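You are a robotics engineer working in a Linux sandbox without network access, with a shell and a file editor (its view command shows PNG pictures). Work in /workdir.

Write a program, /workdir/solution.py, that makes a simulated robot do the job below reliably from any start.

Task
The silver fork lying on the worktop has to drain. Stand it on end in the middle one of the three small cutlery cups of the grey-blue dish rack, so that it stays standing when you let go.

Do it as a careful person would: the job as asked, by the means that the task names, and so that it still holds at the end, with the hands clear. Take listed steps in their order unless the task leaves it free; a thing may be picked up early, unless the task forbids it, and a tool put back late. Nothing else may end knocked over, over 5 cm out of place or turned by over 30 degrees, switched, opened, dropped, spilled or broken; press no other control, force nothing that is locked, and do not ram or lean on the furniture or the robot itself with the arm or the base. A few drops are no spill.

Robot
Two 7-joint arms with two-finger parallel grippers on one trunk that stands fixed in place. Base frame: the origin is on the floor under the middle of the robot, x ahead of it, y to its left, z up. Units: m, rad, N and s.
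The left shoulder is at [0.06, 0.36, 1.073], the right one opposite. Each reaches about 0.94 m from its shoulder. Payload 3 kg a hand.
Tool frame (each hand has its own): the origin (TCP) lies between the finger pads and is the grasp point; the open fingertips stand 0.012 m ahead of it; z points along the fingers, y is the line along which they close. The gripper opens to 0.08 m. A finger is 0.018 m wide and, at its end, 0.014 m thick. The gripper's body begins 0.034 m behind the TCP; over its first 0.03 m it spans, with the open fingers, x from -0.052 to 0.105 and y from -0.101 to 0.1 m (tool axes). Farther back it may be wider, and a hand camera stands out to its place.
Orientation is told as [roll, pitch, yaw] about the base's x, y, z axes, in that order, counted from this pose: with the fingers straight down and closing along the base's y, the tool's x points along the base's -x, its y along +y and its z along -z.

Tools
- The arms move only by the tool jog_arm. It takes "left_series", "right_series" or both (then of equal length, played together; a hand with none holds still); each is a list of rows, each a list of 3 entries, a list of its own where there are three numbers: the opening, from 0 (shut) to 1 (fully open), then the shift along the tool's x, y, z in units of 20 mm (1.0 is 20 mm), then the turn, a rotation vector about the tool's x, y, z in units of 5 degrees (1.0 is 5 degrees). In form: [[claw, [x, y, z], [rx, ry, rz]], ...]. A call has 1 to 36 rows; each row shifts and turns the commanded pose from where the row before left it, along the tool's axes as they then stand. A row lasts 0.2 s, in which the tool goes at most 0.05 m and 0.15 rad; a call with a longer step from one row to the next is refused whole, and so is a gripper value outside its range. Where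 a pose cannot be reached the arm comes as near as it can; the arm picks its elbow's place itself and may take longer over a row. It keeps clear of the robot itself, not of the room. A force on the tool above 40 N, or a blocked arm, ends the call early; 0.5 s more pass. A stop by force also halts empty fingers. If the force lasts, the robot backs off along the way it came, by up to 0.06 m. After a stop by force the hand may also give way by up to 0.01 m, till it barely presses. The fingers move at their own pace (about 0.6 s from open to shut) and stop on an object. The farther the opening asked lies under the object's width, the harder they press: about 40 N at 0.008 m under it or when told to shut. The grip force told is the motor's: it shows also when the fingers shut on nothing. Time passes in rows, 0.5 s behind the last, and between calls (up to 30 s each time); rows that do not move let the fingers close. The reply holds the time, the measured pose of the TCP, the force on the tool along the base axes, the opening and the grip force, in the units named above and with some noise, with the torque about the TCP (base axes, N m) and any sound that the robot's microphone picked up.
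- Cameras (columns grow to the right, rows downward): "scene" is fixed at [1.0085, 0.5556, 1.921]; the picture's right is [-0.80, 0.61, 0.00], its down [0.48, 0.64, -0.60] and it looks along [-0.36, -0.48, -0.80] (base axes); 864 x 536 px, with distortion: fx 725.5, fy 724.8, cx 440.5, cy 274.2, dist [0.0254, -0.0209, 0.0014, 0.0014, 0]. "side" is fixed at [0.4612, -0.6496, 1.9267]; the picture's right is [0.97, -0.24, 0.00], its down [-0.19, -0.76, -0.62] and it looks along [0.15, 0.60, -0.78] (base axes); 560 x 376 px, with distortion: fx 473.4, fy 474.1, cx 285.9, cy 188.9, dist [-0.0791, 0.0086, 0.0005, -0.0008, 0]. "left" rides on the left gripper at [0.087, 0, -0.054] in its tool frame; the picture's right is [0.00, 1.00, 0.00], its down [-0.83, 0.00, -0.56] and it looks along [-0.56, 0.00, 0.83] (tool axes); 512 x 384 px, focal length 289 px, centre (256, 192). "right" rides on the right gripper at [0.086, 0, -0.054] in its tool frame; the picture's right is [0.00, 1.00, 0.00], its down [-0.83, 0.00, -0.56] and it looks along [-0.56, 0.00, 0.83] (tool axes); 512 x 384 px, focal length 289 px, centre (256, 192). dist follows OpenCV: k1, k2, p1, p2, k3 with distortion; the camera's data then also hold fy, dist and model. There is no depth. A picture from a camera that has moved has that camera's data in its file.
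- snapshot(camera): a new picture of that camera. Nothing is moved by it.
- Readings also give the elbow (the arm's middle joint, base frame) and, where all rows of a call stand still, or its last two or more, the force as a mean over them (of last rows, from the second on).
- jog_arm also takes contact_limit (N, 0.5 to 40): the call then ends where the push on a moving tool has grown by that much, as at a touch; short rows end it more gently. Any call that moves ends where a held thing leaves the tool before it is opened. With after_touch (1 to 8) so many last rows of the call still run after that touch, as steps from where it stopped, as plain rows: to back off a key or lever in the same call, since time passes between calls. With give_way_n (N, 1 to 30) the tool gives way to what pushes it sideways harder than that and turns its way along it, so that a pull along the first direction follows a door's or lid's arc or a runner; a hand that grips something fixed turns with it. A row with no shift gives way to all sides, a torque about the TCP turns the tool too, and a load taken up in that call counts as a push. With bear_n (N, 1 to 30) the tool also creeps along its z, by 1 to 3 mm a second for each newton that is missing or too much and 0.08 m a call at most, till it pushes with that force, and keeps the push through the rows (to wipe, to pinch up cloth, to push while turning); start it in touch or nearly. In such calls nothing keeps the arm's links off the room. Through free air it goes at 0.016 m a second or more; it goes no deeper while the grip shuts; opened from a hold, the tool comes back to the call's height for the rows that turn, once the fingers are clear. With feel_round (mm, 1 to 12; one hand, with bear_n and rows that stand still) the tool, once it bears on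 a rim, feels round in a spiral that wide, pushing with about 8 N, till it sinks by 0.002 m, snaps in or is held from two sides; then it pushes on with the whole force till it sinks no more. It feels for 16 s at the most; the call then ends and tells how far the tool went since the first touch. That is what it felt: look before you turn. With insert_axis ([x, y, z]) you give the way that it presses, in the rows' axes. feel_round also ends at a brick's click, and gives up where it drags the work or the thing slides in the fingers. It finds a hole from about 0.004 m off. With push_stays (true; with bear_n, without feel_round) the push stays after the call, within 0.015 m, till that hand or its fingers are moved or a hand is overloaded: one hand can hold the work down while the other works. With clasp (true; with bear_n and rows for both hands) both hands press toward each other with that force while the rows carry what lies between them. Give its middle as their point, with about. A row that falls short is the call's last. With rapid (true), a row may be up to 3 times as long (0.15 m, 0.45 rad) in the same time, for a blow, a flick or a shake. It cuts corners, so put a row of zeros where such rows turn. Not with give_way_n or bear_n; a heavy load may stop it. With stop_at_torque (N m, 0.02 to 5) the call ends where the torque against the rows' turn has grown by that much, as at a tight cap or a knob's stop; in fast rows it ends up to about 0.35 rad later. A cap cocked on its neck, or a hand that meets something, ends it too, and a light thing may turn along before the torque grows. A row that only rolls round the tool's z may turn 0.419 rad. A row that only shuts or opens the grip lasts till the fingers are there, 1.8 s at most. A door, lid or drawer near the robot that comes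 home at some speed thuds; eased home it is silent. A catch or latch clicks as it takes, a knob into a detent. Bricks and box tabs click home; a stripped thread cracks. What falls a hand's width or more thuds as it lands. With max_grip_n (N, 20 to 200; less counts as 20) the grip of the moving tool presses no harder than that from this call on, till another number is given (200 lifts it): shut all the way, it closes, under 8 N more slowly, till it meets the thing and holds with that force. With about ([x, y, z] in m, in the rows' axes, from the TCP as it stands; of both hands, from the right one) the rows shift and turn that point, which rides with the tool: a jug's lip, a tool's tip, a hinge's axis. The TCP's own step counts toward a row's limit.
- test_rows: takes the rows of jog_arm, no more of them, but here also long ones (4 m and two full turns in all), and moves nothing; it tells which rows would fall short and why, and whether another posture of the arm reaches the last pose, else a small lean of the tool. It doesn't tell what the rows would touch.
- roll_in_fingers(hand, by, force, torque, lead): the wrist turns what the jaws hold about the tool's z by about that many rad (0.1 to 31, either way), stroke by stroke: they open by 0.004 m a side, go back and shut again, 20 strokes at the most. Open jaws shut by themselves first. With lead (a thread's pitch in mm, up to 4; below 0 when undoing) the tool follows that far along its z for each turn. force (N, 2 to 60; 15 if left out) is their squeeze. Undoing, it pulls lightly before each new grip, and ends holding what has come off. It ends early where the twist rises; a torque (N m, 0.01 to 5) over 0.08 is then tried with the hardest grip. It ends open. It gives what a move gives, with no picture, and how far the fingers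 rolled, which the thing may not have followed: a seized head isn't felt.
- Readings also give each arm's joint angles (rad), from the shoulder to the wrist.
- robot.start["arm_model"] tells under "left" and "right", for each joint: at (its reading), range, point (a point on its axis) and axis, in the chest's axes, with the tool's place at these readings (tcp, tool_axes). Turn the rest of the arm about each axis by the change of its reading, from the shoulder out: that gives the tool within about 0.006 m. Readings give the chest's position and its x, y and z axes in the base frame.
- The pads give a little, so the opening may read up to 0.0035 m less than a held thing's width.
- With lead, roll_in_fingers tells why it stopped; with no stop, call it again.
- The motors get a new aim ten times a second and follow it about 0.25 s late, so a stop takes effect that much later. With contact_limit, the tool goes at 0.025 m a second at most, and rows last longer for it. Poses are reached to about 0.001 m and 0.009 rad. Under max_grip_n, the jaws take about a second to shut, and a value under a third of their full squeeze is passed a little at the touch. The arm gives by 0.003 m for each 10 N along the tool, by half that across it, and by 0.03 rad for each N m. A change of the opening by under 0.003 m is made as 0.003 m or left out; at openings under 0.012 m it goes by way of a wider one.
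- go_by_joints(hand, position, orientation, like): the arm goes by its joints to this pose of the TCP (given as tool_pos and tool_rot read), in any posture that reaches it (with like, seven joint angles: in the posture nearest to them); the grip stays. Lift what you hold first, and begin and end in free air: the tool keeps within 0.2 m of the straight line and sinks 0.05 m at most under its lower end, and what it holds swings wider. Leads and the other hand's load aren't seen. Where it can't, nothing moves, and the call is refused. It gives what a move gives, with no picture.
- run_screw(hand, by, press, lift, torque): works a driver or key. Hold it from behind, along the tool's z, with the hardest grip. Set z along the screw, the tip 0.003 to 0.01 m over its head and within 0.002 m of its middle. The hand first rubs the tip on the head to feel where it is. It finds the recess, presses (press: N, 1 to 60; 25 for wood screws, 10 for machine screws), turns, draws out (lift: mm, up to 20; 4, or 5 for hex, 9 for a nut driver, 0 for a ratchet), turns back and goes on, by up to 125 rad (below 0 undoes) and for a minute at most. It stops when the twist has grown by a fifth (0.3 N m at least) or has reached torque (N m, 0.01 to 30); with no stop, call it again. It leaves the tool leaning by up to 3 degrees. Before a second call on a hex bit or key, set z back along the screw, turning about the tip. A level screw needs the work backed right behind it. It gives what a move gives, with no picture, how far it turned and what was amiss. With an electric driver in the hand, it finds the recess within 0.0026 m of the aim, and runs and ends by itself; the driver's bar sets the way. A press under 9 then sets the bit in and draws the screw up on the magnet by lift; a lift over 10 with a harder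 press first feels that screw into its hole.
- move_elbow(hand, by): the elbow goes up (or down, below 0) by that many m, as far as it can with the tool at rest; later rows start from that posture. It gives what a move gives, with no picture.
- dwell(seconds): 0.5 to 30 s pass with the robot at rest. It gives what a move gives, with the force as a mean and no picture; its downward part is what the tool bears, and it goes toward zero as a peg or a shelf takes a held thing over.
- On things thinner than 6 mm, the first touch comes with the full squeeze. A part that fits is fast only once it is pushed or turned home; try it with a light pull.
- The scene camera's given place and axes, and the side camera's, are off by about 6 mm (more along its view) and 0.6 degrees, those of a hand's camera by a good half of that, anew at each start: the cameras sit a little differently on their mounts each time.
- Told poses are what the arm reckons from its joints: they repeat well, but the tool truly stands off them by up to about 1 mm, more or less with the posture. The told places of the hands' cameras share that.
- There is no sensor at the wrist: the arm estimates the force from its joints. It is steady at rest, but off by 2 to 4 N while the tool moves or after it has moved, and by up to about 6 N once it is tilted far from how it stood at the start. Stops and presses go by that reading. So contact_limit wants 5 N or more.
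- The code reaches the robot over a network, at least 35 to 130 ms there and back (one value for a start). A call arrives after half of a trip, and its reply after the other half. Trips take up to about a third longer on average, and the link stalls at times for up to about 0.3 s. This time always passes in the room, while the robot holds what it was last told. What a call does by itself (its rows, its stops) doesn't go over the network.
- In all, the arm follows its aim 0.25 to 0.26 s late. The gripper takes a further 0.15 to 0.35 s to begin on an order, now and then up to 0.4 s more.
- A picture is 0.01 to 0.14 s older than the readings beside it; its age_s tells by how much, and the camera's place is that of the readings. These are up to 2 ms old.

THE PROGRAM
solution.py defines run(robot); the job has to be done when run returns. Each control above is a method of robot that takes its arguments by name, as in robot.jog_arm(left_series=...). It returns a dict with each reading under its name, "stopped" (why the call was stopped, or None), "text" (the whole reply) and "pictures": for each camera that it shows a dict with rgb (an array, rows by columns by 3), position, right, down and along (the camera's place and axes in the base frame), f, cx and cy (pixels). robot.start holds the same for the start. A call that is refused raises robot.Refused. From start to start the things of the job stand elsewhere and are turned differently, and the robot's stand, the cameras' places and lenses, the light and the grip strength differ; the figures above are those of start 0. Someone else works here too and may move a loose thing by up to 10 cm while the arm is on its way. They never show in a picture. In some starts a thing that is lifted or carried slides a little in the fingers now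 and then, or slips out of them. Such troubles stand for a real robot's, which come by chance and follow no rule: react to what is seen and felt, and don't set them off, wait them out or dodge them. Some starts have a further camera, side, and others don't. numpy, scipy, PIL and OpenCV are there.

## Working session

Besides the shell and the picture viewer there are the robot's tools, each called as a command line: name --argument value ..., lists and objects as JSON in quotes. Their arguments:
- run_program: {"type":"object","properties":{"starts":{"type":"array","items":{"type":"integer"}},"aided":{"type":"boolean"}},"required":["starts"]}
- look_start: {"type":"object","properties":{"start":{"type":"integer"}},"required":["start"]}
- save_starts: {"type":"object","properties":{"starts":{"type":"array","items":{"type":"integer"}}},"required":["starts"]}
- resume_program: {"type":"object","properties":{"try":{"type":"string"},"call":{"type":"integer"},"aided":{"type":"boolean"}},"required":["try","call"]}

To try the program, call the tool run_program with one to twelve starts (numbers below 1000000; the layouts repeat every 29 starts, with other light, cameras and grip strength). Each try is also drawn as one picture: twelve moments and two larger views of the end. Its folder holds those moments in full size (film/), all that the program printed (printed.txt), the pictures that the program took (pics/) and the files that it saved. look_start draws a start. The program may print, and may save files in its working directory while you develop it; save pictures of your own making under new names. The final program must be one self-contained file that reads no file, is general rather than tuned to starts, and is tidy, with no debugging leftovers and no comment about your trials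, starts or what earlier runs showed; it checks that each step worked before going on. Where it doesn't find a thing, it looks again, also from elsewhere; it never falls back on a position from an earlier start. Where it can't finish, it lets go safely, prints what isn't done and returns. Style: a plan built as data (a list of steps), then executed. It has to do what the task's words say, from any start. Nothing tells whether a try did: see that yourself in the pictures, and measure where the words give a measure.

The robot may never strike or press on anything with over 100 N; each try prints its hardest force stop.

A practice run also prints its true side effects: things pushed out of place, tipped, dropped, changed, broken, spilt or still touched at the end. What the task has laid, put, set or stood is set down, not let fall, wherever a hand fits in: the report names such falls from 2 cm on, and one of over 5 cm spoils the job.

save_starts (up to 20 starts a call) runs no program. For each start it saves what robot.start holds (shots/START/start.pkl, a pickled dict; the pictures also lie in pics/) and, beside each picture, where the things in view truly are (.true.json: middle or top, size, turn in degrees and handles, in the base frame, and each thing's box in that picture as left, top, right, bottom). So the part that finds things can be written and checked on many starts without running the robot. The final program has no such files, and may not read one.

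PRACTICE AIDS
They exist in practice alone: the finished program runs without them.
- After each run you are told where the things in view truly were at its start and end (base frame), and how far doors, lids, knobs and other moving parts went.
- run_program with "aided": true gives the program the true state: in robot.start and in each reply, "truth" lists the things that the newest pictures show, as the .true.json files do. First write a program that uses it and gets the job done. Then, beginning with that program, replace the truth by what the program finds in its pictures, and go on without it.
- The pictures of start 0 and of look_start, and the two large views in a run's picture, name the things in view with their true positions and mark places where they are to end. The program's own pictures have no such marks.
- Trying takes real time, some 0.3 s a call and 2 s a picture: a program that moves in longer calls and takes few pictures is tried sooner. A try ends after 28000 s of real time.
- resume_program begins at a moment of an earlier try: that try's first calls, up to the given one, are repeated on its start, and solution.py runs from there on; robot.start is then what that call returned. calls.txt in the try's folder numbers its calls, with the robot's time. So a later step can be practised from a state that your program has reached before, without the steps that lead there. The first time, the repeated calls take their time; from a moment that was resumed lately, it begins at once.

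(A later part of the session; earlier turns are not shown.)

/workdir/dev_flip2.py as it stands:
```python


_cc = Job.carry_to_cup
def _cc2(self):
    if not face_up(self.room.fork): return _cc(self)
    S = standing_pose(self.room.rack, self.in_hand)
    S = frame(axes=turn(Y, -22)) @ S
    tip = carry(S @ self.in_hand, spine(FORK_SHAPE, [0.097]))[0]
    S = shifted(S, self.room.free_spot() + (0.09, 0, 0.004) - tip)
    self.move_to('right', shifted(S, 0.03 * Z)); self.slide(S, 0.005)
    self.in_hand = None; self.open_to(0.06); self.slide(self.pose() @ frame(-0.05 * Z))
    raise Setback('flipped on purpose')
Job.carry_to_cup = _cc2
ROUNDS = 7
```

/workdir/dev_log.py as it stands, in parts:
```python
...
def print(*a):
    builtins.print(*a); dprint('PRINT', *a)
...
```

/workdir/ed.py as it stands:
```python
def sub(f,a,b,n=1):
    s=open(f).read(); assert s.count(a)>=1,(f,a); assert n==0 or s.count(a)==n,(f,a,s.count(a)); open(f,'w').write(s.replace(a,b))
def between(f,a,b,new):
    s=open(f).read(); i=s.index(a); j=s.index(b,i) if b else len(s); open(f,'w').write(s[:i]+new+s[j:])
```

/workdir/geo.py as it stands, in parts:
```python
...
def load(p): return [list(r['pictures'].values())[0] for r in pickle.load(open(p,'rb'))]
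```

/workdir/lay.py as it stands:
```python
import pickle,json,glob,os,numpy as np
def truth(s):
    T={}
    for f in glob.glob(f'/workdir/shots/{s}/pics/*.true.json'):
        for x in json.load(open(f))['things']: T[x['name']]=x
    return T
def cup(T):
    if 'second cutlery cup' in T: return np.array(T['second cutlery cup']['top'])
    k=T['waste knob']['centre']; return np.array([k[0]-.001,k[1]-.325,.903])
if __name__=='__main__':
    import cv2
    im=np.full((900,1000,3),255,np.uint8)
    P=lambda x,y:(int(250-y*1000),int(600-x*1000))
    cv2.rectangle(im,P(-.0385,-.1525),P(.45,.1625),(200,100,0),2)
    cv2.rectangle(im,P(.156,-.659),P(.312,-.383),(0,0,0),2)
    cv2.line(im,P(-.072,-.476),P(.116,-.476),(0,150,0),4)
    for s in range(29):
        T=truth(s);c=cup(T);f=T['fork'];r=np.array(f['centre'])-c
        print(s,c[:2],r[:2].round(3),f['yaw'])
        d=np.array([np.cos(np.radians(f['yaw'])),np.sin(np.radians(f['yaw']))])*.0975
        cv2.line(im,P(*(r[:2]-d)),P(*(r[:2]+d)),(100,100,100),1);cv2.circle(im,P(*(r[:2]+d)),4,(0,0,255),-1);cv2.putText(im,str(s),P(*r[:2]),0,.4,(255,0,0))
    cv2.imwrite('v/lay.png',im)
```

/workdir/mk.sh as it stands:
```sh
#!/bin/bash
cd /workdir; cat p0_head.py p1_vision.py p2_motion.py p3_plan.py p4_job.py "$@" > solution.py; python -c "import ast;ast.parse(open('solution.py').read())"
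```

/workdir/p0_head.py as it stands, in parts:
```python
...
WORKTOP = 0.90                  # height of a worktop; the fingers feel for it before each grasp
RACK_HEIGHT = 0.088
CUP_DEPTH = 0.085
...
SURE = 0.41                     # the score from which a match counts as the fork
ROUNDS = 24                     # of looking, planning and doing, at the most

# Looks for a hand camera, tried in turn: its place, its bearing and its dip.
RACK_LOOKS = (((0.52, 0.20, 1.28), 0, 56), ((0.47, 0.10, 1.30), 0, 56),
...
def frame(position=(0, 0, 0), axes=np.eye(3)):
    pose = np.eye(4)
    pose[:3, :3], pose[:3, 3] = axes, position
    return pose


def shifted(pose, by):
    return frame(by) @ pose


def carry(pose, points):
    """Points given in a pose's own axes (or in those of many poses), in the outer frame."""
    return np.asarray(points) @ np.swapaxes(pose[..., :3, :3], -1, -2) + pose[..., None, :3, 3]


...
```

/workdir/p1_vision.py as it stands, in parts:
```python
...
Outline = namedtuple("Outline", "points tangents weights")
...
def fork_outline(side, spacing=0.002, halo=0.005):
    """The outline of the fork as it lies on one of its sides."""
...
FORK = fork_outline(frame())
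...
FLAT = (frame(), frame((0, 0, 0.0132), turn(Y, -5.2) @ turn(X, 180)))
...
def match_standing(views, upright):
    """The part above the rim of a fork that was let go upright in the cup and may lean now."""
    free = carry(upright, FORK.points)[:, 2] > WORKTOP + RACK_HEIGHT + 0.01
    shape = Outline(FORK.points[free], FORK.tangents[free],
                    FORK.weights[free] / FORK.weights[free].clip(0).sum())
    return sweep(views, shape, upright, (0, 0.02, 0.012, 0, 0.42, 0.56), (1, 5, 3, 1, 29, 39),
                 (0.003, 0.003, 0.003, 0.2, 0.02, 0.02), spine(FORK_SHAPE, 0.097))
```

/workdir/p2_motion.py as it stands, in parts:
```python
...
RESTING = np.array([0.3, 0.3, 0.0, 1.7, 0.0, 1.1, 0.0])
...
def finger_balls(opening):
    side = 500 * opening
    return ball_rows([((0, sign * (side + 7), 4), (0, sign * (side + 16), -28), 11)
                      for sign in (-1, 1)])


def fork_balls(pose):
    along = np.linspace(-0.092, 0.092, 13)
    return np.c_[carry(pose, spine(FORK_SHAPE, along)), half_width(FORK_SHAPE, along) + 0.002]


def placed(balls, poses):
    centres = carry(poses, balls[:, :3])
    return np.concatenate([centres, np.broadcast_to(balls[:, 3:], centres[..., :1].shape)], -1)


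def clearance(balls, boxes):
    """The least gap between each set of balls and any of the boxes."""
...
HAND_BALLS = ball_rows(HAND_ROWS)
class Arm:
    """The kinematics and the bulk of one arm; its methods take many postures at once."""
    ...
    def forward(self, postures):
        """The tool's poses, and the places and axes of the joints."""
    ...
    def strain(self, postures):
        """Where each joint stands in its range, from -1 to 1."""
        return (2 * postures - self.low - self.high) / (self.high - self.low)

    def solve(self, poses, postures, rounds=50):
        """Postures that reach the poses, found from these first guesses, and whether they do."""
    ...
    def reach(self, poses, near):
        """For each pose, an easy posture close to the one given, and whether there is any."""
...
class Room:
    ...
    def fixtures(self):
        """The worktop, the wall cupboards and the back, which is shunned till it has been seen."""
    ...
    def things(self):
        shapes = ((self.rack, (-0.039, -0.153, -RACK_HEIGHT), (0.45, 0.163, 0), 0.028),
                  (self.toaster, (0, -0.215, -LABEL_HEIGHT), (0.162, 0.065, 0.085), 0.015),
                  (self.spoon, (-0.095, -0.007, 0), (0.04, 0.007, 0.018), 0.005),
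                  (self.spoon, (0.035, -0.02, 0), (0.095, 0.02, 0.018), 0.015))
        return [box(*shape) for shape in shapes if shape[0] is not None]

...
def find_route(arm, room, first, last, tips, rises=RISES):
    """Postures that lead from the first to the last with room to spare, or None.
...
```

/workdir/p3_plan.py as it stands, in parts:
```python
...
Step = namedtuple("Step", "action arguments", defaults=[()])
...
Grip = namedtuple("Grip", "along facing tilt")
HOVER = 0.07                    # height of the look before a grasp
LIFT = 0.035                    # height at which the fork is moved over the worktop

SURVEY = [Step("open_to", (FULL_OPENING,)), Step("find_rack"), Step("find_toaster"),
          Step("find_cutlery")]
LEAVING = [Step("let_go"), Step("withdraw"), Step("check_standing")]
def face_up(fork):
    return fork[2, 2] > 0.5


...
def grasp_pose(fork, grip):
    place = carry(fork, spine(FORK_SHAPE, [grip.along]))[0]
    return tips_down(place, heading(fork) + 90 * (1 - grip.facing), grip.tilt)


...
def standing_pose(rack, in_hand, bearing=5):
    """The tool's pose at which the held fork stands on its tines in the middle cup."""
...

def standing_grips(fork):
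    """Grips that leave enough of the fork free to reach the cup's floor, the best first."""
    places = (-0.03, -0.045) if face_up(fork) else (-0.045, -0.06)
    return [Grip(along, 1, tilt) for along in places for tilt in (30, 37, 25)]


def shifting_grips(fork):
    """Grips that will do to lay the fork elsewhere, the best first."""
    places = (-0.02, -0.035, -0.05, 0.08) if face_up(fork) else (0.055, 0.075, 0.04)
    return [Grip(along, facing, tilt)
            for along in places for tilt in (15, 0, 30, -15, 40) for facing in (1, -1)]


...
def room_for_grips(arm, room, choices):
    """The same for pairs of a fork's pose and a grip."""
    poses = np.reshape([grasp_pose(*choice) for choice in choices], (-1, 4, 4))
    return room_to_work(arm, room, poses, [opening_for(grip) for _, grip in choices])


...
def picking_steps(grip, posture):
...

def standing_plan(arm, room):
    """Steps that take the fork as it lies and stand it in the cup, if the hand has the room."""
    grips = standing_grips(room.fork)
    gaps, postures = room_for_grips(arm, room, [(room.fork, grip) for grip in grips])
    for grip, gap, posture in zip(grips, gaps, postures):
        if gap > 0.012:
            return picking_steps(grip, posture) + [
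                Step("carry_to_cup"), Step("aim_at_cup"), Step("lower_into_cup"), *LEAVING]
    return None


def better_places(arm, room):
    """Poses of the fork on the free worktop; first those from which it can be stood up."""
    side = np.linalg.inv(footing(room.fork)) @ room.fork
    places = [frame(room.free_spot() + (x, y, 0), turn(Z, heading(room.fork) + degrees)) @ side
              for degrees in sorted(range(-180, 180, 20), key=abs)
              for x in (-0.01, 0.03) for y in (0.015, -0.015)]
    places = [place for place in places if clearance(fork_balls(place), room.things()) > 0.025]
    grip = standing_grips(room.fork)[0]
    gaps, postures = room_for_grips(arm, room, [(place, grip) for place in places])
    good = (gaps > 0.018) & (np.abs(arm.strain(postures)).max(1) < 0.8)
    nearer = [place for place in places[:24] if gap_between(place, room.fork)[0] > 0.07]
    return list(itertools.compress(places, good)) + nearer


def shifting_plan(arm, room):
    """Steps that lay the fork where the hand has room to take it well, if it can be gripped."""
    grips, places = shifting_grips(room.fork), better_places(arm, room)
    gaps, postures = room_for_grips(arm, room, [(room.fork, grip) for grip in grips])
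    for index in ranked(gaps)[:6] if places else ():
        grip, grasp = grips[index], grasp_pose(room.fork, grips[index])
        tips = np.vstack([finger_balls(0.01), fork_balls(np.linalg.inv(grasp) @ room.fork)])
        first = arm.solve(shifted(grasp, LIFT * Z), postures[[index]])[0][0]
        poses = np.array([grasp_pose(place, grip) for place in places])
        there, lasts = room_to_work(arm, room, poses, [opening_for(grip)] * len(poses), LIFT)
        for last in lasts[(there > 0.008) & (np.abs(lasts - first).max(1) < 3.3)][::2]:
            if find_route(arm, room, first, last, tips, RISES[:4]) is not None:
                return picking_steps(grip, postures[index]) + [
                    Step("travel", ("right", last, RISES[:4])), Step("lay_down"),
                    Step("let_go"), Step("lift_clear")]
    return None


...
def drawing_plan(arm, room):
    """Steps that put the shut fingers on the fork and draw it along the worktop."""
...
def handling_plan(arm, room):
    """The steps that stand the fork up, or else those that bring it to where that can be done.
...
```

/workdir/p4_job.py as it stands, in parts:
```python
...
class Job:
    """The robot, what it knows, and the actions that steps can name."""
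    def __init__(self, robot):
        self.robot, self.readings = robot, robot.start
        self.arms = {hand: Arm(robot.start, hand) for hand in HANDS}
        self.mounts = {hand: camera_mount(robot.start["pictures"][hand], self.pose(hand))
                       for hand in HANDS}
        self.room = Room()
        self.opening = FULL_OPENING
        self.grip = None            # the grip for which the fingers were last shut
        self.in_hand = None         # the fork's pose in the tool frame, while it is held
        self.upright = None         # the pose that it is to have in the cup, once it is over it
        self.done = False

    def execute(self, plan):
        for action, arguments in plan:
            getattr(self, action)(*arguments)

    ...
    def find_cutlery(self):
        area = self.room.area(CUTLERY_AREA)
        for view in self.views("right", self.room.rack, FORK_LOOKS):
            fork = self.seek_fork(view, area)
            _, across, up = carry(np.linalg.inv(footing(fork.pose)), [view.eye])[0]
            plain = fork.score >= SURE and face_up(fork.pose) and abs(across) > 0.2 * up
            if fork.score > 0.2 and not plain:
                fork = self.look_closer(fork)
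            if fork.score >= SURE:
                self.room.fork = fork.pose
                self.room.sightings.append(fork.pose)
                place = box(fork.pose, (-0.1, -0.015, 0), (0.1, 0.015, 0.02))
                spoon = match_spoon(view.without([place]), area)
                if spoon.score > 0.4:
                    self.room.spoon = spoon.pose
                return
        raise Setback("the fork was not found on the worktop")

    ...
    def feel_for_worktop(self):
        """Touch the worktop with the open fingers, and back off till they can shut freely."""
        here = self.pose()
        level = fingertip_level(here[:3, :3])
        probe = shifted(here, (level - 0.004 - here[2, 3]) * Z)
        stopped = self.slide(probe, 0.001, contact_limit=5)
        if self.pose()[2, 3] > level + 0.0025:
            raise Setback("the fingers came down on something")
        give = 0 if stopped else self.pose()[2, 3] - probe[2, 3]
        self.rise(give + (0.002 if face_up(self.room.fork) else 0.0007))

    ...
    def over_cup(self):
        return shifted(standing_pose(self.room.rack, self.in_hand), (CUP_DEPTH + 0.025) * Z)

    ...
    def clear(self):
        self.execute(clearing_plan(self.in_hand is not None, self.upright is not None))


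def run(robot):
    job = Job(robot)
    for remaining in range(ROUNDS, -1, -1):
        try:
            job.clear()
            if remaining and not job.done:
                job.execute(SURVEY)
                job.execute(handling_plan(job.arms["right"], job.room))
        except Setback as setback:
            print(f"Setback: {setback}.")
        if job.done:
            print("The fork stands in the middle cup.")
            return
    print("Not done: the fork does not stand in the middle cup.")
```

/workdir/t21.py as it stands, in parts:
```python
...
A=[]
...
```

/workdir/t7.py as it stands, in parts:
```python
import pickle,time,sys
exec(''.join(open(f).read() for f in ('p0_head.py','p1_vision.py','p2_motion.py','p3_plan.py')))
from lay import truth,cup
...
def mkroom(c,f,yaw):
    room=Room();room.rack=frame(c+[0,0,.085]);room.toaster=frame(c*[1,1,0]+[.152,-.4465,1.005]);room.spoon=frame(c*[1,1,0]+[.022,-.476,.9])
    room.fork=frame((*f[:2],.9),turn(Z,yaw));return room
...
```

View /workdir/v/a.png

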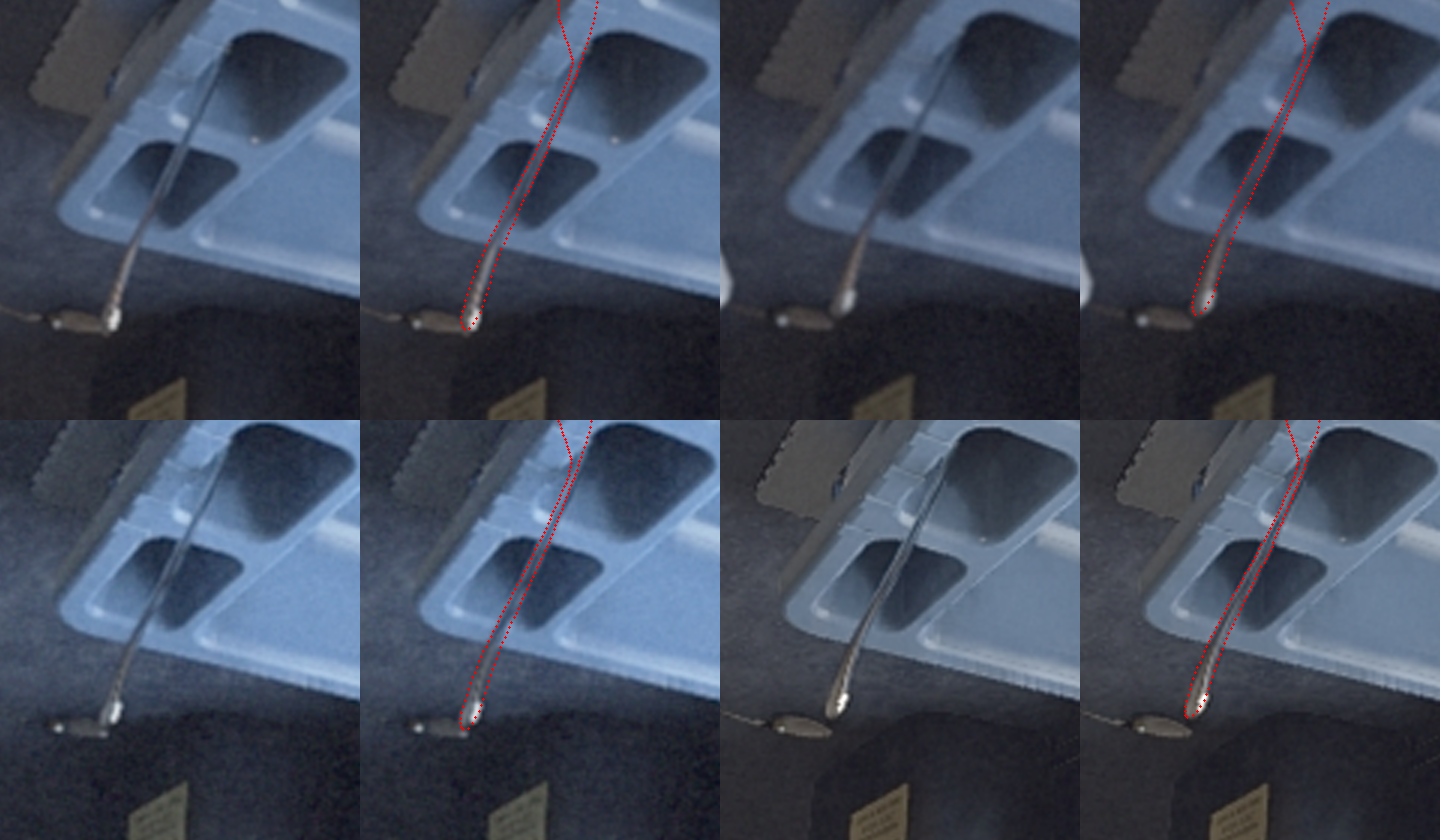

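```bash
cd /workdir && cat > e93.py <<'EOF'
from ed import sub,between
sub('p1_vision.py', '''    free = carry(upright, FORK.points)[:, 2] > WORKTOP + RACK_HEIGHT + 0.01
    shape = Outline(FORK.points[free], FORK.tangents[free],
                    FORK.weights[free] / FORK.weights[free].clip(0).sum())
''', '''    points, tangents, weights = fork_outline(frame(), halo=0.008)
    free = carry(upright, points)[:, 2] > WORKTOP + RACK_HEIGHT + 0.01
    shape = Outline(points[free], tangents[free], weights[free] / weights[free].clip(0).sum())
''')
sub('p0_head.py', '''ROUNDS = 24                     # of looking, planning and doing, at the most
''', '''ROUNDS = 24                     # of looking, planning and doing, at the most
SEARCHES = 4                    # rounds in a row that may end with the fork not found
''')
sub('p4_job.py', '''        self.done = False

''', '''        self.searches = 0           # rounds begun since the fork was last found
        self.done = False

''')
sub('p4_job.py', '''                self.room.fork = fork.pose
                self.room.sightings.append(fork.pose)
''', '''                self.room.fork, self.searches = fork.pose, 0
                self.room.sightings.append(fork.pose)
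''')
between('p4_job.py', 'def run(robot):', None, '''def run(robot):
    job = Job(robot)
    for remaining in range(ROUNDS, -1, -1):
        try:
            job.clear()
            if job.done or not remaining or job.searches == SEARCHES:
                break
            job.searches += 1
            job.execute(SURVEY)
            job.execute(handling_plan(job.arms["right"], job.room))
        except Setback as setback:
            print(f"Setback: {setback}.")
    print("The fork stands in the middle cup." if job.done
          else "Not done: the fork is not seen standing in the middle cup.")
''')
sub('p4_job.py', '''        """Touch the worktop with the open fingers, and back off till they can shut freely."""''',
'''        """Touch the worktop with the open fingers, and back off till they can shut freely.

        The handle of a fork that lies face down is flat on the worktop, so there they stay lower.
        """''')
EOF
python e93.py && ./mk.sh && cat > t28.py <<'EOF'
import sys
exec(open('t7.py').read().split("if __name__")[0])
rng=np.random.default_rng(int(sys.argv[1]));cnt={};N=0;side=FLAT[int(sys.argv[3])]
while N<int(sys.argv[2]):
    s=rng.integers(29);d=pickle.load(open(f'shots/{s}/start.pkl','rb'));T=truth(s);c=cup(T)
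    a=rng.uniform(0,6.28);f=np.array(T['fork']['centre'])+rng.uniform(.0,.08)*np.array([np.cos(a),np.sin(a),0]);yaw=rng.uniform(-180,180)
    room=mkroom(c,f,yaw);arm=Arm(d,'right');room.fork=room.fork@side
    if clearance(fork_balls(room.fork),room.things())<.005 or f[0]-c[0]<-.075: continue
    N+=1;p=standing_plan(arm,room)
    if p is None:
        k='shift' if shifting_plan(arm,room) else 'draw' if drawing_plan(arm,room) else 'none'
    else:
        g=p[2].arguments[0];q=p[1].arguments[1];G=grasp_pose(room.fork,g)
        ih=np.linalg.inv(shifted(G,.002*Z))@room.fork;S=standing_pose(room.rack,ih);H=shifted(S,.11*Z)
        q0=arm.solve(shifted(G,LIFT*Z),q[None])[0][0]
        qh,ok=arm.reach(H[None],q0);qs,ok2=arm.solve(S,qh,40);tips=np.vstack([finger_balls(.01),fork_balls(ih)])
        r=find_route(arm,room,q0,qh[0],tips)
        hc=clearance(placed(np.vstack([HAND_BALLS, finger_balls(0.03)]),S),room.things()+room.fixtures())
        k='direct' if r is not None and ok[0] and ok2[0] and hc>.003 else 'BAD'
        if k=='BAD': print(s,(f-c)[:2],round(yaw),tuple(g),ok,ok2,r is None,'%.3f'%hc,q0,qh[0])
    cnt[k]=cnt.get(k,0)+1
print(cnt)
EOF
python t28.py 1 200 0 > o1.txt 2>&1 & cd /workdir; sleep 2; python t28.py 2 200 1 > o2.txt 2>&1; wait; cat o1.txt o2.txt
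```

```text
10 [ 0.05 -0.25] 119 (-0.03, 1, 25) [ True] [ True] True 0.029 [ 0.41  0.7  -0.09  1.37  0.53  1.21  1.17] [ 1.43  0.72 -0.81  1.41 -0.72  0.46  1.43]
21 [ 0.03 -0.29] -109 (-0.03, 1, 25) [ True] [False] False 0.029 [ 0.43  0.67  0.01  1.37 -0.32  1.42 -0.7 ] [ 0.86  0.34 -0.13  1.7  -1.44  0.57  1.77]
11 [ 0.03 -0.26] 75 (-0.03, 1, 30) [ True] [ True] True 0.029 [ 0.74  0.45 -0.38  1.89  0.95  0.71  1.55] [ 1.12  0.61 -0.36  1.35 -0.94  0.62  1.44]
26 [ 0.02 -0.28] 77 (-0.03, 1, 30) [ True] [ True] True 0.029 [ 0.42  0.47 -0.27  1.82  0.85  0.84  1.41] [ 1.02  0.49 -0.42  1.55 -1.02  0.43  1.44]
27 [ 0.13 -0.29] -24 (-0.03, 1, 25) [ True] [False] False 0.029 [ 0.28  0.6   0.13  1.62 -0.61  0.71 -1.91] [ 1.04  0.46 -0.28  1.55 -1.28  0.58  1.69]
14 [-0.06 -0.28] -99 (-0.03, 1, 25) [ True] [False] False 0.029 [ 0.49  0.48  0.12  1.69 -0.38  1.3  -0.65] [ 1.03  0.46 -0.28  1.55 -1.28  0.58  1.69]
{'shift': 70, 'direct': 112, 'draw': 11, 'BAD': 6, 'none': 1}
25 [-0.05 -0.26] 22 (-0.045, 1, 30) [ True] [False] False 0.043 [-0.21  0.09  0.52  2.55 -0.48 -0.01 -2.75] [ 0.8   0.29 -0.03  1.74 -1.45  0.61  1.76]
14 [-0.03 -0.29] 70 (-0.045, 1, 30) [ True] [False] True 0.043 [ 0.43  0.19 -0.11  2.24  0.9   0.55  1.5 ] [ 1.1   0.42 -0.34  1.59 -1.26  0.58  1.68]
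14 [-0.07 -0.31] 143 (-0.045, 1, 30) [ True] [False] False 0.043 [0.23 0.45 0.   1.75 0.41 1.32 0.7 ] [ 0.98  0.41 -0.19  1.59 -1.32  0.62  1.69]
14 [ 0.01 -0.27] 62 (-0.045, 1, 30) [ True] [ True] True 0.043 [ 0.74  0.29 -0.39  2.13  0.99  0.53  1.62] [ 1.69  0.69 -1.13  1.67 -0.57  0.3   1.35]
21 [ 0.01 -0.33] 88 (-0.045, 1, 30) [ True] [False] False 0.043 [ 0.21  0.31 -0.14  2.02  0.75  0.91  1.18] [ 0.8   0.29 -0.03  1.74 -1.45  0.61  1.76]
27 [ 0.1  -0.33] -70 (-0.045, 1, 30) [ True] [False] False 0.043 [ 0.48  0.69 -0.01  1.41 -0.56  1.17 -1.21] [ 0.97  0.41 -0.17  1.59 -1.33  0.63  1.7 ]
19 [ 0.02 -0.39] -29 (-0.045, 1, 30) [ True] [False] False 0.043 [ 0.14  0.29  0.06  2.12 -0.86  0.47 -1.71] [ 0.96  0.42 -0.31  1.59 -1.3   0.48  1.66]
26 [-0.   -0.26] 86 (-0.045, 1, 30) [ True] [False] True 0.043 [ 0.34  0.42 -0.18  1.86  0.78  0.88  1.31] [ 0.96  0.42 -0.31  1.59 -1.3   0.48  1.66]
27 [ 0.06 -0.31] -102 (-0.045, 1, 30) [ True] [False] False 0.043 [ 0.54  0.91 -0.06  0.98 -0.35  1.6  -0.82] [ 0.97  0.41 -0.17  1.59 -1.33  0.63  1.7 ]
24 [ 0.06 -0.33] -22 (-0.045, 1, 30) [ True] [False] False 0.043 [ 0.26  0.33  0.12  2.06 -0.86  0.52 -1.68] [ 0.97  0.41 -0.17  1.59 -1.33  0.63  1.7 ]
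26 [ 0.01 -0.27] 101 (-0.045, 1, 30) [ True] [False] True 0.043 [ 0.24  0.56 -0.11  1.62  0.66  1.1   1.16] [ 0.96  0.42 -0.31  1.59 -1.3   0.48  1.66]
21 [ 0.01 -0.32] 110 (-0.045, 1, 30) [ True] [False] False 0.043 [ 0.16  0.45 -0.1   1.77  0.6   1.15  0.98] [ 0.8   0.29 -0.03  1.74 -1.45  0.61  1.76]
25 [ 0.02 -0.33] 6 (-0.045, 1, 30) [ True] [False] False 0.043 [-0.08  0.2   0.27  2.35 -0.78  0.11 -2.33] [ 0.8   0.29 -0.03  1.74 -1.45  0.61  1.76]
25 [-0.07 -0.32] 180 (-0.045, 1, 30) [ True] [False] False 0.043 [ 0.26  0.57 -0.01  1.53  0.13  1.55  0.21] [ 0.8   0.29 -0.03  1.74 -1.45  0.61  1.76]
26 [ 0.03 -0.3 ] 45 (-0.045, 1, 30) [ True] [False] False 0.043 [ 0.93  0.45 -0.74  2.03  1.16  0.58  1.72] [ 0.96  0.42 -0.31  1.59 -1.3   0.48  1.66]
19 [ 0.04 -0.38] -9 (-0.045, 1, 30) [ True] [False] False 0.043 [-0.01  0.32  0.16  2.13 -0.8   0.27 -2.12] [ 0.96  0.42 -0.31  1.59 -1.3   0.48  1.66]
10 [-0.01 -0.28] 69 (-0.045, 1, 30) [ True] [ True] True 0.043 [ 0.71  0.29 -0.3   2.12  0.95  0.56  1.58] [ 1.51  0.7  -0.9   1.46 -0.67  0.45  1.41]
27 [ 0.11 -0.34] -87 (-0.045, 1, 30) [ True] [False] False 0.043 [ 0.5   0.89 -0.08  1.05 -0.42  1.44 -1.07] [ 0.97  0.41 -0.17  1.59 -1.33  0.63  1.7 ]
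26 [-0.01 -0.27] 70 (-0.045, 1, 30) [ True] [False] True 0.043 [ 0.47  0.34 -0.27  2.02  0.9   0.69  1.47] [ 0.96  0.42 -0.31  1.59 -1.3   0.48  1.66]
25 [-0.03 -0.38] -11 (-0.045, 1, 30) [ True] [False] False 0.043 [ 0.1   0.03  0.04  2.51 -1.01  0.2  -1.84] [ 0.8   0.29 -0.03  1.74 -1.45  0.61  1.76]
21 [ 0.01 -0.34] 32 (-0.045, 1, 30) [ True] [False] False 0.043 [-1.16  0.63  1.26  2.32 -1.14  0.31 -2.75] [ 0.72  0.29  0.06  1.74 -1.47  0.63  1.76]
19 [ 0.03 -0.41] -18 (-0.045, 1, 30) [ True] [False] False 0.043 [ 0.05  0.28  0.08  2.16 -0.84  0.32 -1.94] [ 0.96  0.42 -0.31  1.59 -1.3   0.48  1.66]
21 [-0.02 -0.34] 17 (-0.045, 1, 30) [ True] [False] False 0.043 [-0.66  0.1   0.82  2.56 -0.44 -0.01 -2.87] [ 0.73  0.29  0.04  1.74 -1.47  0.62  1.76]
14 [-0.04 -0.26] 41 (-0.045, 1, 30) [ True] [False] False 0.043 [-0.92  0.54  1.24  2.36 -1.16  0.26 -2.63] [ 0.87  0.4  -0.05  1.59 -1.37  0.66  1.7 ]
21 [-0.01 -0.29] 10 (-0.045, 1, 30) [ True] [False] False 0.043 [ 0.01  0.15  0.24  2.41 -0.8   0.09 -2.29] [ 0.8   0.29 -0.03  1.74 -1.45  0.61  1.76]
25 [-0.05 -0.28] 117 (-0.045, 1, 30) [ True] [False] False 0.043 [ 0.21  0.35 -0.05  1.93  0.58  1.11  0.94] [ 0.8   0.29 -0.03  1.74 -1.45  0.61  1.76]
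25 [-0.01 -0.31] 129 (-0.045, 1, 30) [ True] [False] False 0.043 [ 0.15  0.51 -0.06  1.66  0.47  1.31  0.78] [ 0.8   0.29 -0.03  1.74 -1.45  0.61  1.76]
27 [ 0.03 -0.32] -98 (-0.045, 1, 30) [ True] [False] False 0.043 [ 0.5   0.71  0.    1.34 -0.41  1.45 -0.8 ] [ 0.97  0.41 -0.17  1.59 -1.33  0.63  1.7 ]
{'shift': 79, 'BAD': 28, 'direct': 80, 'draw': 13}
```

```bash
cd /workdir && cat > e94.py <<'EOF'
from ed import sub,between
between('p3_plan.py', 'def standing_grips(fork):', 'def shifting_grips', '''def standing_grips(fork):
    """Grips that leave enough of the fork free to reach the cup's floor, the best first."""
    places, slope = ((-0.03, -0.045), 0) if face_up(fork) else ((-0.045, -0.06), 5)
    return [Grip(along, 1, tilt + slope) for along in places for tilt in (30, 37, 25)]


''')
between('p3_plan.py', 'def standing_plan(arm, room):', 'def better_places', '''def lifted(arm, room, grip, posture, height):
    """The posture in which the fork has been lifted, and the balls of the fingers and the fork."""
    grasp = grasp_pose(room.fork, grip)
    tips = np.vstack([finger_balls(0.01), fork_balls(np.linalg.inv(grasp) @ room.fork)])
    return arm.solve(shifted(grasp, height * Z), posture[None])[0][0], tips


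def carrying_steps(arm, room, grip, posture):
    """Steps that bring the fork over the cup, if there is a way there and on down to its floor."""
    goal = standing_pose(room.rack, np.linalg.inv(grasp_pose(room.fork, grip)) @ room.fork)
    for more in range(3):
        first, tips = lifted(arm, room, grip, posture, (1 + more) * LIFT)
        over, reached = arm.reach(shifted(goal, OVER_CUP * Z)[None], first)
        if (reached[0] and arm.solve(goal, over)[1][0]
                and find_route(arm, room, first, over[0], tips) is not None):
            return [Step("rise", (LIFT,))] * more + [Step("carry_to_cup")]
    return None


def standing_plan(arm, room):
    """Steps that take the fork as it lies and stand it in the cup, if the hand has the room."""
    grips = standing_grips(room.fork)
    gaps, postures = room_for_grips(arm, room, [(room.fork, grip) for grip in grips])
    for grip, gap, posture in zip(grips, gaps, postures):
        carrying = gap > 0.012 and carrying_steps(arm, room, grip, posture)
        if carrying:
            return [*picking_steps(grip, posture), *carrying, Step("aim_at_cup"),
                    Step("lower_into_cup"), *LEAVING]
    return None


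''')
sub('p3_plan.py', '''        grip, grasp = grips[index], grasp_pose(room.fork, grips[index])
        tips = np.vstack([finger_balls(0.01), fork_balls(np.linalg.inv(grasp) @ room.fork)])
        first = arm.solve(shifted(grasp, LIFT * Z), postures[[index]])[0][0]
''', '''        grip = grips[index]
        first, tips = lifted(arm, room, grip, postures[index], LIFT)
''')
sub('p3_plan.py', '''LIFT = 0.035                    # height at which the fork is moved over the worktop
''', '''LIFT = 0.035                    # height at which the fork is moved over the worktop
OVER_CUP = CUP_DEPTH + 0.025    # height of its tines over the cup's floor while it is aimed
''')
sub('p4_job.py', '(CUP_DEPTH + 0.025) * Z', 'OVER_CUP * Z')
EOF
python e94.py && ./mk.sh && cat > t28.py <<'EOF'
import sys
exec(open('t7.py').read().split("if __name__")[0])
rng=np.random.default_rng(int(sys.argv[1]));cnt={};N=0;side=FLAT[int(sys.argv[3])];TT=[]
while N<int(sys.argv[2]):
    s=rng.integers(29);d=pickle.load(open(f'shots/{s}/start.pkl','rb'));T=truth(s);c=cup(T)
    a=rng.uniform(0,6.28);f=np.array(T['fork']['centre'])+rng.uniform(.0,.08)*np.array([np.cos(a),np.sin(a),0]);yaw=rng.uniform(-180,180)
    room=mkroom(c,f,yaw);arm=Arm(d,'right');room.fork=room.fork@side
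    if clearance(fork_balls(room.fork),room.things())<.005 or f[0]-c[0]<-.075: continue
    N+=1;k='';txt=''
    for _ in range(6):
        t=time.time()
        try: p=handling_plan(arm,room)
        except Setback: k+='NONE';break
        TT.append(time.time()-t);A=[x.action for x in p]
        if 'draw' in A: k+='d';room.fork=shifted(room.fork,p[3].arguments[0])
        elif 'lay_down' in A:
            k+='s';g=p[2].arguments[0];P=arm.forward(p[8].arguments[1][None])[0][0];room.fork=shifted(P,-LIFT*Z)@np.linalg.inv(grasp_pose(room.fork,g))@room.fork
        else: k+='S%d_%d'%(A.count('rise')-1,p[2].arguments[0].tilt);break
    if 'S' not in k or len(k)>7: print(s,(f-c)[:2],round(yaw),k)
    cnt[k]=cnt.get(k,0)+1
print(cnt,np.mean(TT),max(TT))
EOF
python t28.py 1 200 0 > o1.txt 2>&1 & cd /workdir; sleep 2; python t28.py 2 200 1 > o2.txt 2>&1; wait; cat o1.txt o2.txt
```

```text
Still running in the background as job /tmp/bash_jobs.1000/9e9a6814130d (pid 6363).
```

```bash
cd /workdir && cat o1.txt o2.txt
```

```text
15 [ 0.21 -0.34] 4 NONE
{'sS0_30': 71, 'S0_30': 103, 'dS0_30': 6, 'dsS0_30': 3, 'ssS0_30': 1, 'S0_25': 8, 'S1_25': 2, 'S1_30': 2, 'dS0_25': 2, 'S0_37': 1, 'NONE': 1} 0.3406271992863475 1.57346773147583
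24 [ 0.06 -0.27] -147 sddddd
20 [ 0.13 -0.29] 138 sddddd
13 [-0.01 -0.37] 130 sddddd
24 [ 0.06 -0.33] -144 dddddd
4 [ 0.07 -0.31] -144 dddddd
0 [-0.03 -0.3 ] 173 sddddd
12 [ 0.02 -0.31] -178 dddddd
4 [-0.01 -0.33] 147 sddddd
13 [ 0.04 -0.37] 172 dddddd
23 [ 0.01 -0.28] 168 sddddd
15 [ 0.27 -0.29] 160 sddddd
4 [ 0.06 -0.35] 138 dddddd
27 [ 0.03 -0.39] 167 sddddd
28 [-0.03 -0.29] -119 sddddd
9 [ 0.04 -0.38] -164 sddddd
15 [ 0.16 -0.32] 156 sddddd
23 [-0.05 -0.21] -159 sddddd
8 [-0.01 -0.2 ] -160 sddddd
27 [ 0.06 -0.31] -102 dddddd
7 [ 0.06 -0.19] -162 sddddd
9 [ 0.05 -0.4 ] 160 sddddd
19 [ 0.02 -0.36] -155 sddddd
20 [ 0.1  -0.24] -142 sddddd
12 [ 0.05 -0.33] -136 dddddd
5 [ 0.12 -0.32] 150 sddddd
5 [ 0.12 -0.28] 133 sddddd
16 [ 0.06 -0.31] 135 dddddd
21 [ 0.01 -0.32] 110 dddddd
10 [ 0.02 -0.3 ] -175 dddddd
26 [ 0.01 -0.24] 162 dddddd
8 [ 0.01 -0.19] 179 sddddd
16 [ 0.08 -0.31] -162 dddddd
12 [ 0.03 -0.34] 153 dddddd
6 [ 0.12 -0.3 ] -110 dddddd
27 [ 0.08 -0.33] -172 dddddd
4 [ 0.01 -0.35] -163 sddddd
7 [ 0.13 -0.33] -167 sddddd
7 [ 0.1  -0.25] 141 dddddd
22 [-0.03 -0.35] 152 sddddd
11 [ 0.1  -0.31] 156 sddddd
4 [ 0.01 -0.36] -146 sddddd
6 [ 0.13 -0.3 ] -126 dddddd
10 [ 0.03 -0.25] 143 dddddd
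19 [ 0.05 -0.38] -179 sddddd
13 [ 0.03 -0.35] 161 dddddd
22 [-0.05 -0.34] 170 sddddd
4 [ 0.04 -0.33] 97 dddddd
27 [ 0.1  -0.34] 103 sddddd
4 [ 0.07 -0.34] -127 dddddd
10 [ 0.02 -0.29] -125 dddddd
11 [ 0.02 -0.29] 177 dddddd
17 [ 0.02 -0.32] -88 dddddd
24 [ 0.08 -0.33] -146 dddddd
7 [ 0.13 -0.23] 155 dddddd
4 [ 0.01 -0.28] 136 sddddd
4 [ 0.02 -0.36] -147 sddddd
10 [-0.06 -0.28] -138 sddddd
13 [-0.03 -0.37] 163 sddddd
12 [ 0.05 -0.35] -179 dddddd
25 [-0.02 -0.28] -72 sddS0_35
6 [ 0.15 -0.31] -108 dddddd
0 [ 0.01 -0.26] -58 sddddd
6 [ 0.06 -0.26] -111 sddddd
16 [ 0.13 -0.34] -111 dddddd
12 [-0.03 -0.33] 148 sddddd
25 [-0.01 -0.31] 129 sddddd
6 [ 0.13 -0.35] 167 sddddd
16 [ 0.05 -0.3 ] 145 dddddd
5 [ 0.08 -0.25] 153 dddddd
19 [ 0.03 -0.35] 117 dddddd
16 [ 0.06 -0.34] -113 dddddd
17 [ 0.05 -0.3 ] -109 dddddd
2 [-0.05 -0.39] 175 sddddd
{'sddddd': 38, 'ddS0_30': 2, 'S0_35': 74, 'S1_35': 5, 'dddddd': 34, 'dS0_35': 10, 'sS0_35': 13, 'sdS0_35': 6, 'S0_30': 9, 'S2_35': 2, 'sS0_30': 1, 'ddS0_35': 1, 'dS0_30': 3, 'sddS0_35': 1, 'S0_42': 1} 1.2174626647641784 2.8674304485321045
```

```bash
cd /workdir && cat > t29.py <<'EOF'
exec(open('t7.py').read().split("if __name__")[0])
s=4;d=pickle.load(open(f'shots/{s}/start.pkl','rb'));T=truth(s);c=cup(T)
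room=mkroom(c,c+[.03,-.315,0],0);arm=Arm(d,'right')
print(room_for_grips(arm,room,[(room.fork,Grip(-.045,1,t)) for t in (25,30,33,35,37,40,42)])[0]*1e3)
for s in (21,25,27,4,1,0):
    d=pickle.load(open(f'shots/{s}/start.pkl','rb'));T=truth(s);c=cup(T);room=mkroom(c,c+[.03,-.315,0],0);arm=Arm(d,'right');room.fork=room.fork@FLAT[1];o=[]
    for t in (30,32,33,35):
        g=Grip(-.045,1,t);S=standing_pose(room.rack,np.linalg.inv(grasp_pose(room.fork,g))@room.fork)
        q,ok=arm.reach(shifted(S,OVER_CUP*Z)[None],RESTING);q2,ok2=arm.solve(S,q);o.append((t,bool(ok2[0])))
    print(s,c,o,q2,arm.strain(q2))
EOF
python t29.py
```

```text
[23.84 19.06 16.04 13.97 11.86  8.62  6.41]
21 [0.65 0.13 0.9 ] [(30, False), (32, False), (33, False), (35, True)] [[ 0.78  0.42 -0.03  1.76 -1.54  0.56  1.92]] [[ 0.27  0.25 -0.01  0.13 -0.54 -0.39  0.94]]
25 [0.65 0.13 0.9 ] [(30, False), (32, False), (33, False), (35, True)] [[ 0.78  0.43 -0.03  1.76 -1.54  0.56  1.92]] [[ 0.27  0.25 -0.01  0.13 -0.54 -0.39  0.94]]
27 [0.65 0.18 0.9 ] [(30, False), (32, True), (33, True), (35, True)] [[ 1.17  0.57 -0.46  1.63 -1.22  0.46  1.79]] [[ 0.41  0.33 -0.16  0.04 -0.43 -0.44  0.9 ]]
4 [0.7  0.18 0.9 ] [(30, True), (32, True), (33, True), (35, True)] [[ 1.39  0.83 -0.88  1.53 -0.57  0.24  1.39]] [[ 0.49  0.48 -0.31 -0.02 -0.2  -0.56  0.76]]
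1 [0.65 0.23 0.9 ] [(30, True), (32, True), (33, True), (35, True)] [[ 1.4   0.77 -0.74  1.49 -0.78  0.4   1.56]] [[ 0.49  0.45 -0.26 -0.06 -0.27 -0.47  0.82]]
0 [0.75 0.18 0.9 ] [(30, True), (32, True), (33, True), (35, True)] [[ 1.25  0.94 -0.83  1.34 -0.38  0.26  1.2 ]] [[ 0.44  0.54 -0.29 -0.15 -0.13 -0.55  0.69]]
```

```bash
cd /workdir && cat > e95.py <<'EOF'
from ed import sub,between
sub('p3_plan.py', '''    places, slope = ((-0.03, -0.045), 0) if face_up(fork) else ((-0.045, -0.06), 5)
    return [Grip(along, 1, tilt + slope) for along in places for tilt in (30, 37, 25)]
''', '''    if face_up(fork):
        return [Grip(along, 1, tilt) for along in (-0.03, -0.045) for tilt in (30, 35, 25)]
    return [Grip(along, 1, tilt) for along in (-0.045, -0.06) for tilt in (35, 30)]
''')
sub('p3_plan.py', '''    good = (gaps > 0.018) & (np.abs(arm.strain(postures)).max(1) < 0.8)
''', '''    good = (gaps > gaps.max(initial=0.013) - 0.001) & (np.abs(arm.strain(postures)).max(1) < 0.8)
''')
EOF
python e95.py && ./mk.sh && (timeout 560 python t28.py 3 250 0 > o1.txt 2>&1 & timeout 560 python t28.py 2 200 1 > o2.txt 2>&1; wait); cat o1.txt o2.txt
```

```text
15 [ 0.21 -0.34] 9 NONE
{'S0_30': 116, 'sS0_30': 99, 'S1_30': 4, 'S0_25': 12, 'dS0_30': 9, 'ssS0_30': 2, 'dsS0_30': 4, 'dS0_25': 1, 'S2_25': 2, 'NONE': 1} 0.4395302205472379 1.4642856121063232
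{'sS0_35': 91, 'S0_35': 74, 'S1_35': 5, 'dS0_35': 5, 'S0_30': 10, 'ssS0_35': 4, 'S2_35': 2, 'dsS0_35': 9} 0.5230362718890172 1.6603302955627441
```

```bash
cd /workdir && sed -i 's/ROUNDS = 7/ROUNDS = 12/' dev_flip2.py && ./mk.sh dev_log.py dev_flip2.py
```

```text
(no output)
```

run_program --starts '[108,112,114,124,130,133]' --aided true

```text
start 108: the program ran to its end; ended at 440 s after 240 calls; force stops 0; side effects: none; picture: runs/025_start108/film.png
truly, at the start (base frame, m): fork middle [0.654, -0.207, 0.911], turned -59.0 degrees; second cutlery cup top [0.648, 0.126, 0.903], turned -90.0 degrees; spoon middle [0.67, -0.35, 0.909], turned 0.0 degrees; waste knob middle [0.649, 0.451, 0.91], turned to 70.0 degrees (shut 0.0, open 70.0); toaster lever middle [0.882, -0.446, 1.011], slid to -0.0 (shut 0.0, open 0.056); toaster middle [0.882, -0.395, 0.993], turned -90.0 degrees; dish rack middle [0.854, 0.132, 0.943], turned -90.0 degrees
truly, at the end (base frame, m): fork middle [0.667, -0.169, 0.911], turned -74.0 degrees; second cutlery cup top [0.648, 0.126, 0.903], turned -90.0 degrees; spoon middle [0.67, -0.35, 0.909], turned 0.0 degrees; waste knob middle [0.649, 0.451, 0.91], turned to 70.0 degrees (shut 0.0, open 70.0); dish rack middle [0.854, 0.132, 0.943], turned -90.0 degrees; toaster middle [0.882, -0.395, 0.993], turned -90.0 degrees; toaster lever middle [0.882, -0.446, 1.011], slid to -0.0 (shut 0.0, open 0.056)
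truly, parts that move: waste knob turns from 0 (shut) to 70 (open) degrees: 70 at the start, 70 to 70 on the way, 70 at the end; toaster lever slides from 0 (shut) to 56 (open) mm: -0 at the start, -0 to -0 on the way, -0 at the end
Setback: a pose is out of reach.
Setback: a pose is out of reach.
Setback: a pose is out of reach.
Setback: a pose is out of reach.
Setback: the fork slipped out of the fingers.
Setback: the fork slipped out of the fingers.
Setback: a pose is out of reach.
Setback: a pose is out of reach.
Setback: the fork slipped out of the fingers.
Not done: the fork is not seen standing in the middle cup.

start 112: the program ran to its end; ended at 442 s after 244 calls; force stops 0; side effects: none; picture: runs/025_start112/film.png
truly, at the start (base frame, m): fork middle [0.607, -0.187, 0.911], turned -71.0 degrees; second cutlery cup top [0.648, 0.126, 0.903], turned -90.0 degrees; spoon middle [0.67, -0.35, 0.909], turned 0.0 degrees; waste knob middle [0.649, 0.451, 0.91], turned to 70.0 degrees (shut 0.0, open 70.0); toaster middle [0.882, -0.395, 0.993], turned -90.0 degrees; dish rack middle [0.854, 0.131, 0.943], turned -90.0 degrees
truly, at the end (base frame, m): fork middle [0.678, -0.186, 0.911], turned -102.0 degrees; second cutlery cup top [0.648, 0.126, 0.903], turned -90.0 degrees; spoon middle [0.67, -0.35, 0.909], turned 0.0 degrees; dish rack middle [0.854, 0.131, 0.943], turned -90.0 degrees; toaster middle [0.882, -0.395, 0.993], turned -90.0 degrees; waste knob middle [0.649, 0.451, 0.91], turned to 70.0 degrees (shut 0.0, open 70.0)
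truly, parts that move: waste knob turns from 0 (shut) to 70 (open) degrees: 70 at the start, 70 to 70 on the way, 70 at the end
Setback: a pose is out of reach.
Setback: a pose is out of reach.
Setback: a pose is out of reach.
Setback: a pose is out of reach.
Setback: a pose is out of reach.
Setback: a pose is out of reach.
Setback: a pose is out of reach.
Setback: a pose is out of reach.
Not done: the fork is not seen standing in the middle cup.

start 114: the program ran to its end; ended at 435 s after 237 calls; force stops 0; side effects: none; picture: runs/025_start114/film.png
truly, at the start (base frame, m): fork middle [0.741, -0.17, 0.911], turned 71.0 degrees; second cutlery cup top [0.648, 0.176, 0.903], turned -90.0 degrees; spoon middle [0.67, -0.3, 0.909], turned 0.0 degrees; dish rack middle [0.854, 0.181, 0.943], turned -90.0 degrees; waste knob middle [0.649, 0.501, 0.91], turned to 70.0 degrees (shut 0.0, open 70.0); toaster middle [0.882, -0.345, 0.993], turned -90.0 degrees; toaster lever middle [0.882, -0.397, 1.011], slid to -0.0 (shut 0.0, open 0.056)
truly, at the end (base frame, m): fork middle [0.629, 0.173, 0.997], turned 3.0 degrees; second cutlery cup top [0.648, 0.176, 0.903], turned -90.0 degrees; dish rack middle [0.854, 0.181, 0.943], turned -90.0 degrees
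truly, parts that move: waste knob turns from 0 (shut) to 70 (open) degrees: 70 at the start, 70 to 70 on the way, 70 at the end; toaster lever slides from 0 (shut) to 56 (open) mm: -0 at the start, -0 to -0 on the way, -0 at the end; browning dial turns from 0 (shut) to 240 (open) degrees: 60 at the start, 60 to 60 on the way, 60 at the end; right pan cupboard door turns from 0 (shut) to 88 (open) degrees: 0 at the start, 0 to 0 on the way, 0 at the end
Setback: flipped on purpose.
Setback: the fork slipped out of the fingers.
Setback: flipped on purpose.
Setback: the fork slipped out of the fingers.
The fork stands in the middle cup.

start 124: the program ran to its end; ended at 388 s after 150 calls; force stops 0; side effects: none; picture: runs/025_start124/film.png
truly, at the start (base frame, m): fork middle [0.677, 0.006, 0.911], turned -159.0 degrees; second cutlery cup top [0.698, 0.226, 0.903], turned -90.0 degrees; spoon middle [0.72, -0.25, 0.909], turned 0.0 degrees; waste knob middle [0.699, 0.551, 0.91], turned to 70.0 degrees (shut 0.0, open 70.0); dish rack middle [0.904, 0.231, 0.943], turned -90.0 degrees; toaster middle [0.932, -0.295, 0.993], turned -90.0 degrees
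truly, at the end (base frame, m): fork middle [0.679, 0.225, 0.997], turned 4.0 degrees; dish rack middle [0.904, 0.231, 0.943], turned -90.0 degrees; waste knob middle [0.699, 0.551, 0.91], turned to 70.0 degrees (shut 0.0, open 70.0)
truly, parts that move: waste knob turns from 0 (shut) to 70 (open) degrees: 70 at the start, 70 to 70 on the way, 70 at the end; right pan cupboard door turns from 0 (shut) to 88 (open) degrees: 0 at the start, 0 to 0 on the way, 0 at the end
Setback: the fork slipped out of the fingers.
Setback: flipped on purpose.
Setback: the fork was not found on the worktop.
Setback: the fork was not found on the worktop.
Setback: the fork was not found on the worktop.
The fork stands in the middle cup.

start 130: the program ran to its end; ended at 224 s after 124 calls; force stops 0; side effects: none; picture: runs/025_start130/film.png
truly, at the start (base frame, m): fork middle [0.588, -0.095, 0.911], turned -81.0 degrees; second cutlery cup top [0.648, 0.176, 0.903], turned -90.0 degrees; spoon middle [0.67, -0.3, 0.909], turned 0.0 degrees; dish rack middle [0.854, 0.182, 0.943], turned -90.0 degrees; toaster middle [0.882, -0.345, 0.993], turned -90.0 degrees; waste knob middle [0.649, 0.501, 0.91], turned to 70.0 degrees (shut 0.0, open 70.0)
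truly, at the end (base frame, m): fork middle [0.628, 0.177, 0.996], turned 5.0 degrees; second cutlery cup top [0.648, 0.177, 0.903], turned -90.0 degrees; dish rack middle [0.854, 0.182, 0.943], turned -90.0 degrees
truly, parts that move: waste knob turns from 0 (shut) to 70 (open) degrees: 70 at the start, 70 to 70 on the way, 70 at the end; right pan cupboard door turns from 0 (shut) to 88 (open) degrees: 0 at the start, 0 to 0 on the way, 0 at the end
Setback: flipped on purpose.
The fork stands in the middle cup.

start 133: the program ran to its end; ended at 271 s after 80 calls; force stops 0; side effects: none; picture: runs/025_start133/film.png
truly, at the start (base frame, m): fork middle [0.756, -0.093, 0.911], turned -10.0 degrees; second cutlery cup top [0.748, 0.226, 0.903], turned -90.0 degrees; spoon middle [0.77, -0.25, 0.909], turned 0.0 degrees; waste knob middle [0.749, 0.551, 0.91], turned to 70.0 degrees (shut 0.0, open 70.0)
truly, at the end (base frame, m): fork middle [0.814, -0.005, 0.904], turned -48.0 degrees; dish rack middle [0.954, 0.231, 0.943], turned -90.0 degrees; waste knob middle [0.749, 0.551, 0.91], turned to 70.0 degrees (shut 0.0, open 70.0); spoon middle [0.77, -0.25, 0.909], turned 0.0 degrees
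truly, parts that move: waste knob turns from 0 (shut) to 70 (open) degrees: 70 at the start, 70 to 70 on the way, 70 at the end; right pan cupboard door turns from 0 (shut) to 88 (open) degrees: 0 at the start, 0 to 0 on the way, 0 at the end
Setback: flipped on purpose.
Setback: the fork was not found on the worktop.
Setback: the fork was not found on the worktop.
Setback: the fork was not found on the worktop.
Setback: the fork was not found on the worktop.
Not done: the fork is not seen standing in the middle cup.
```

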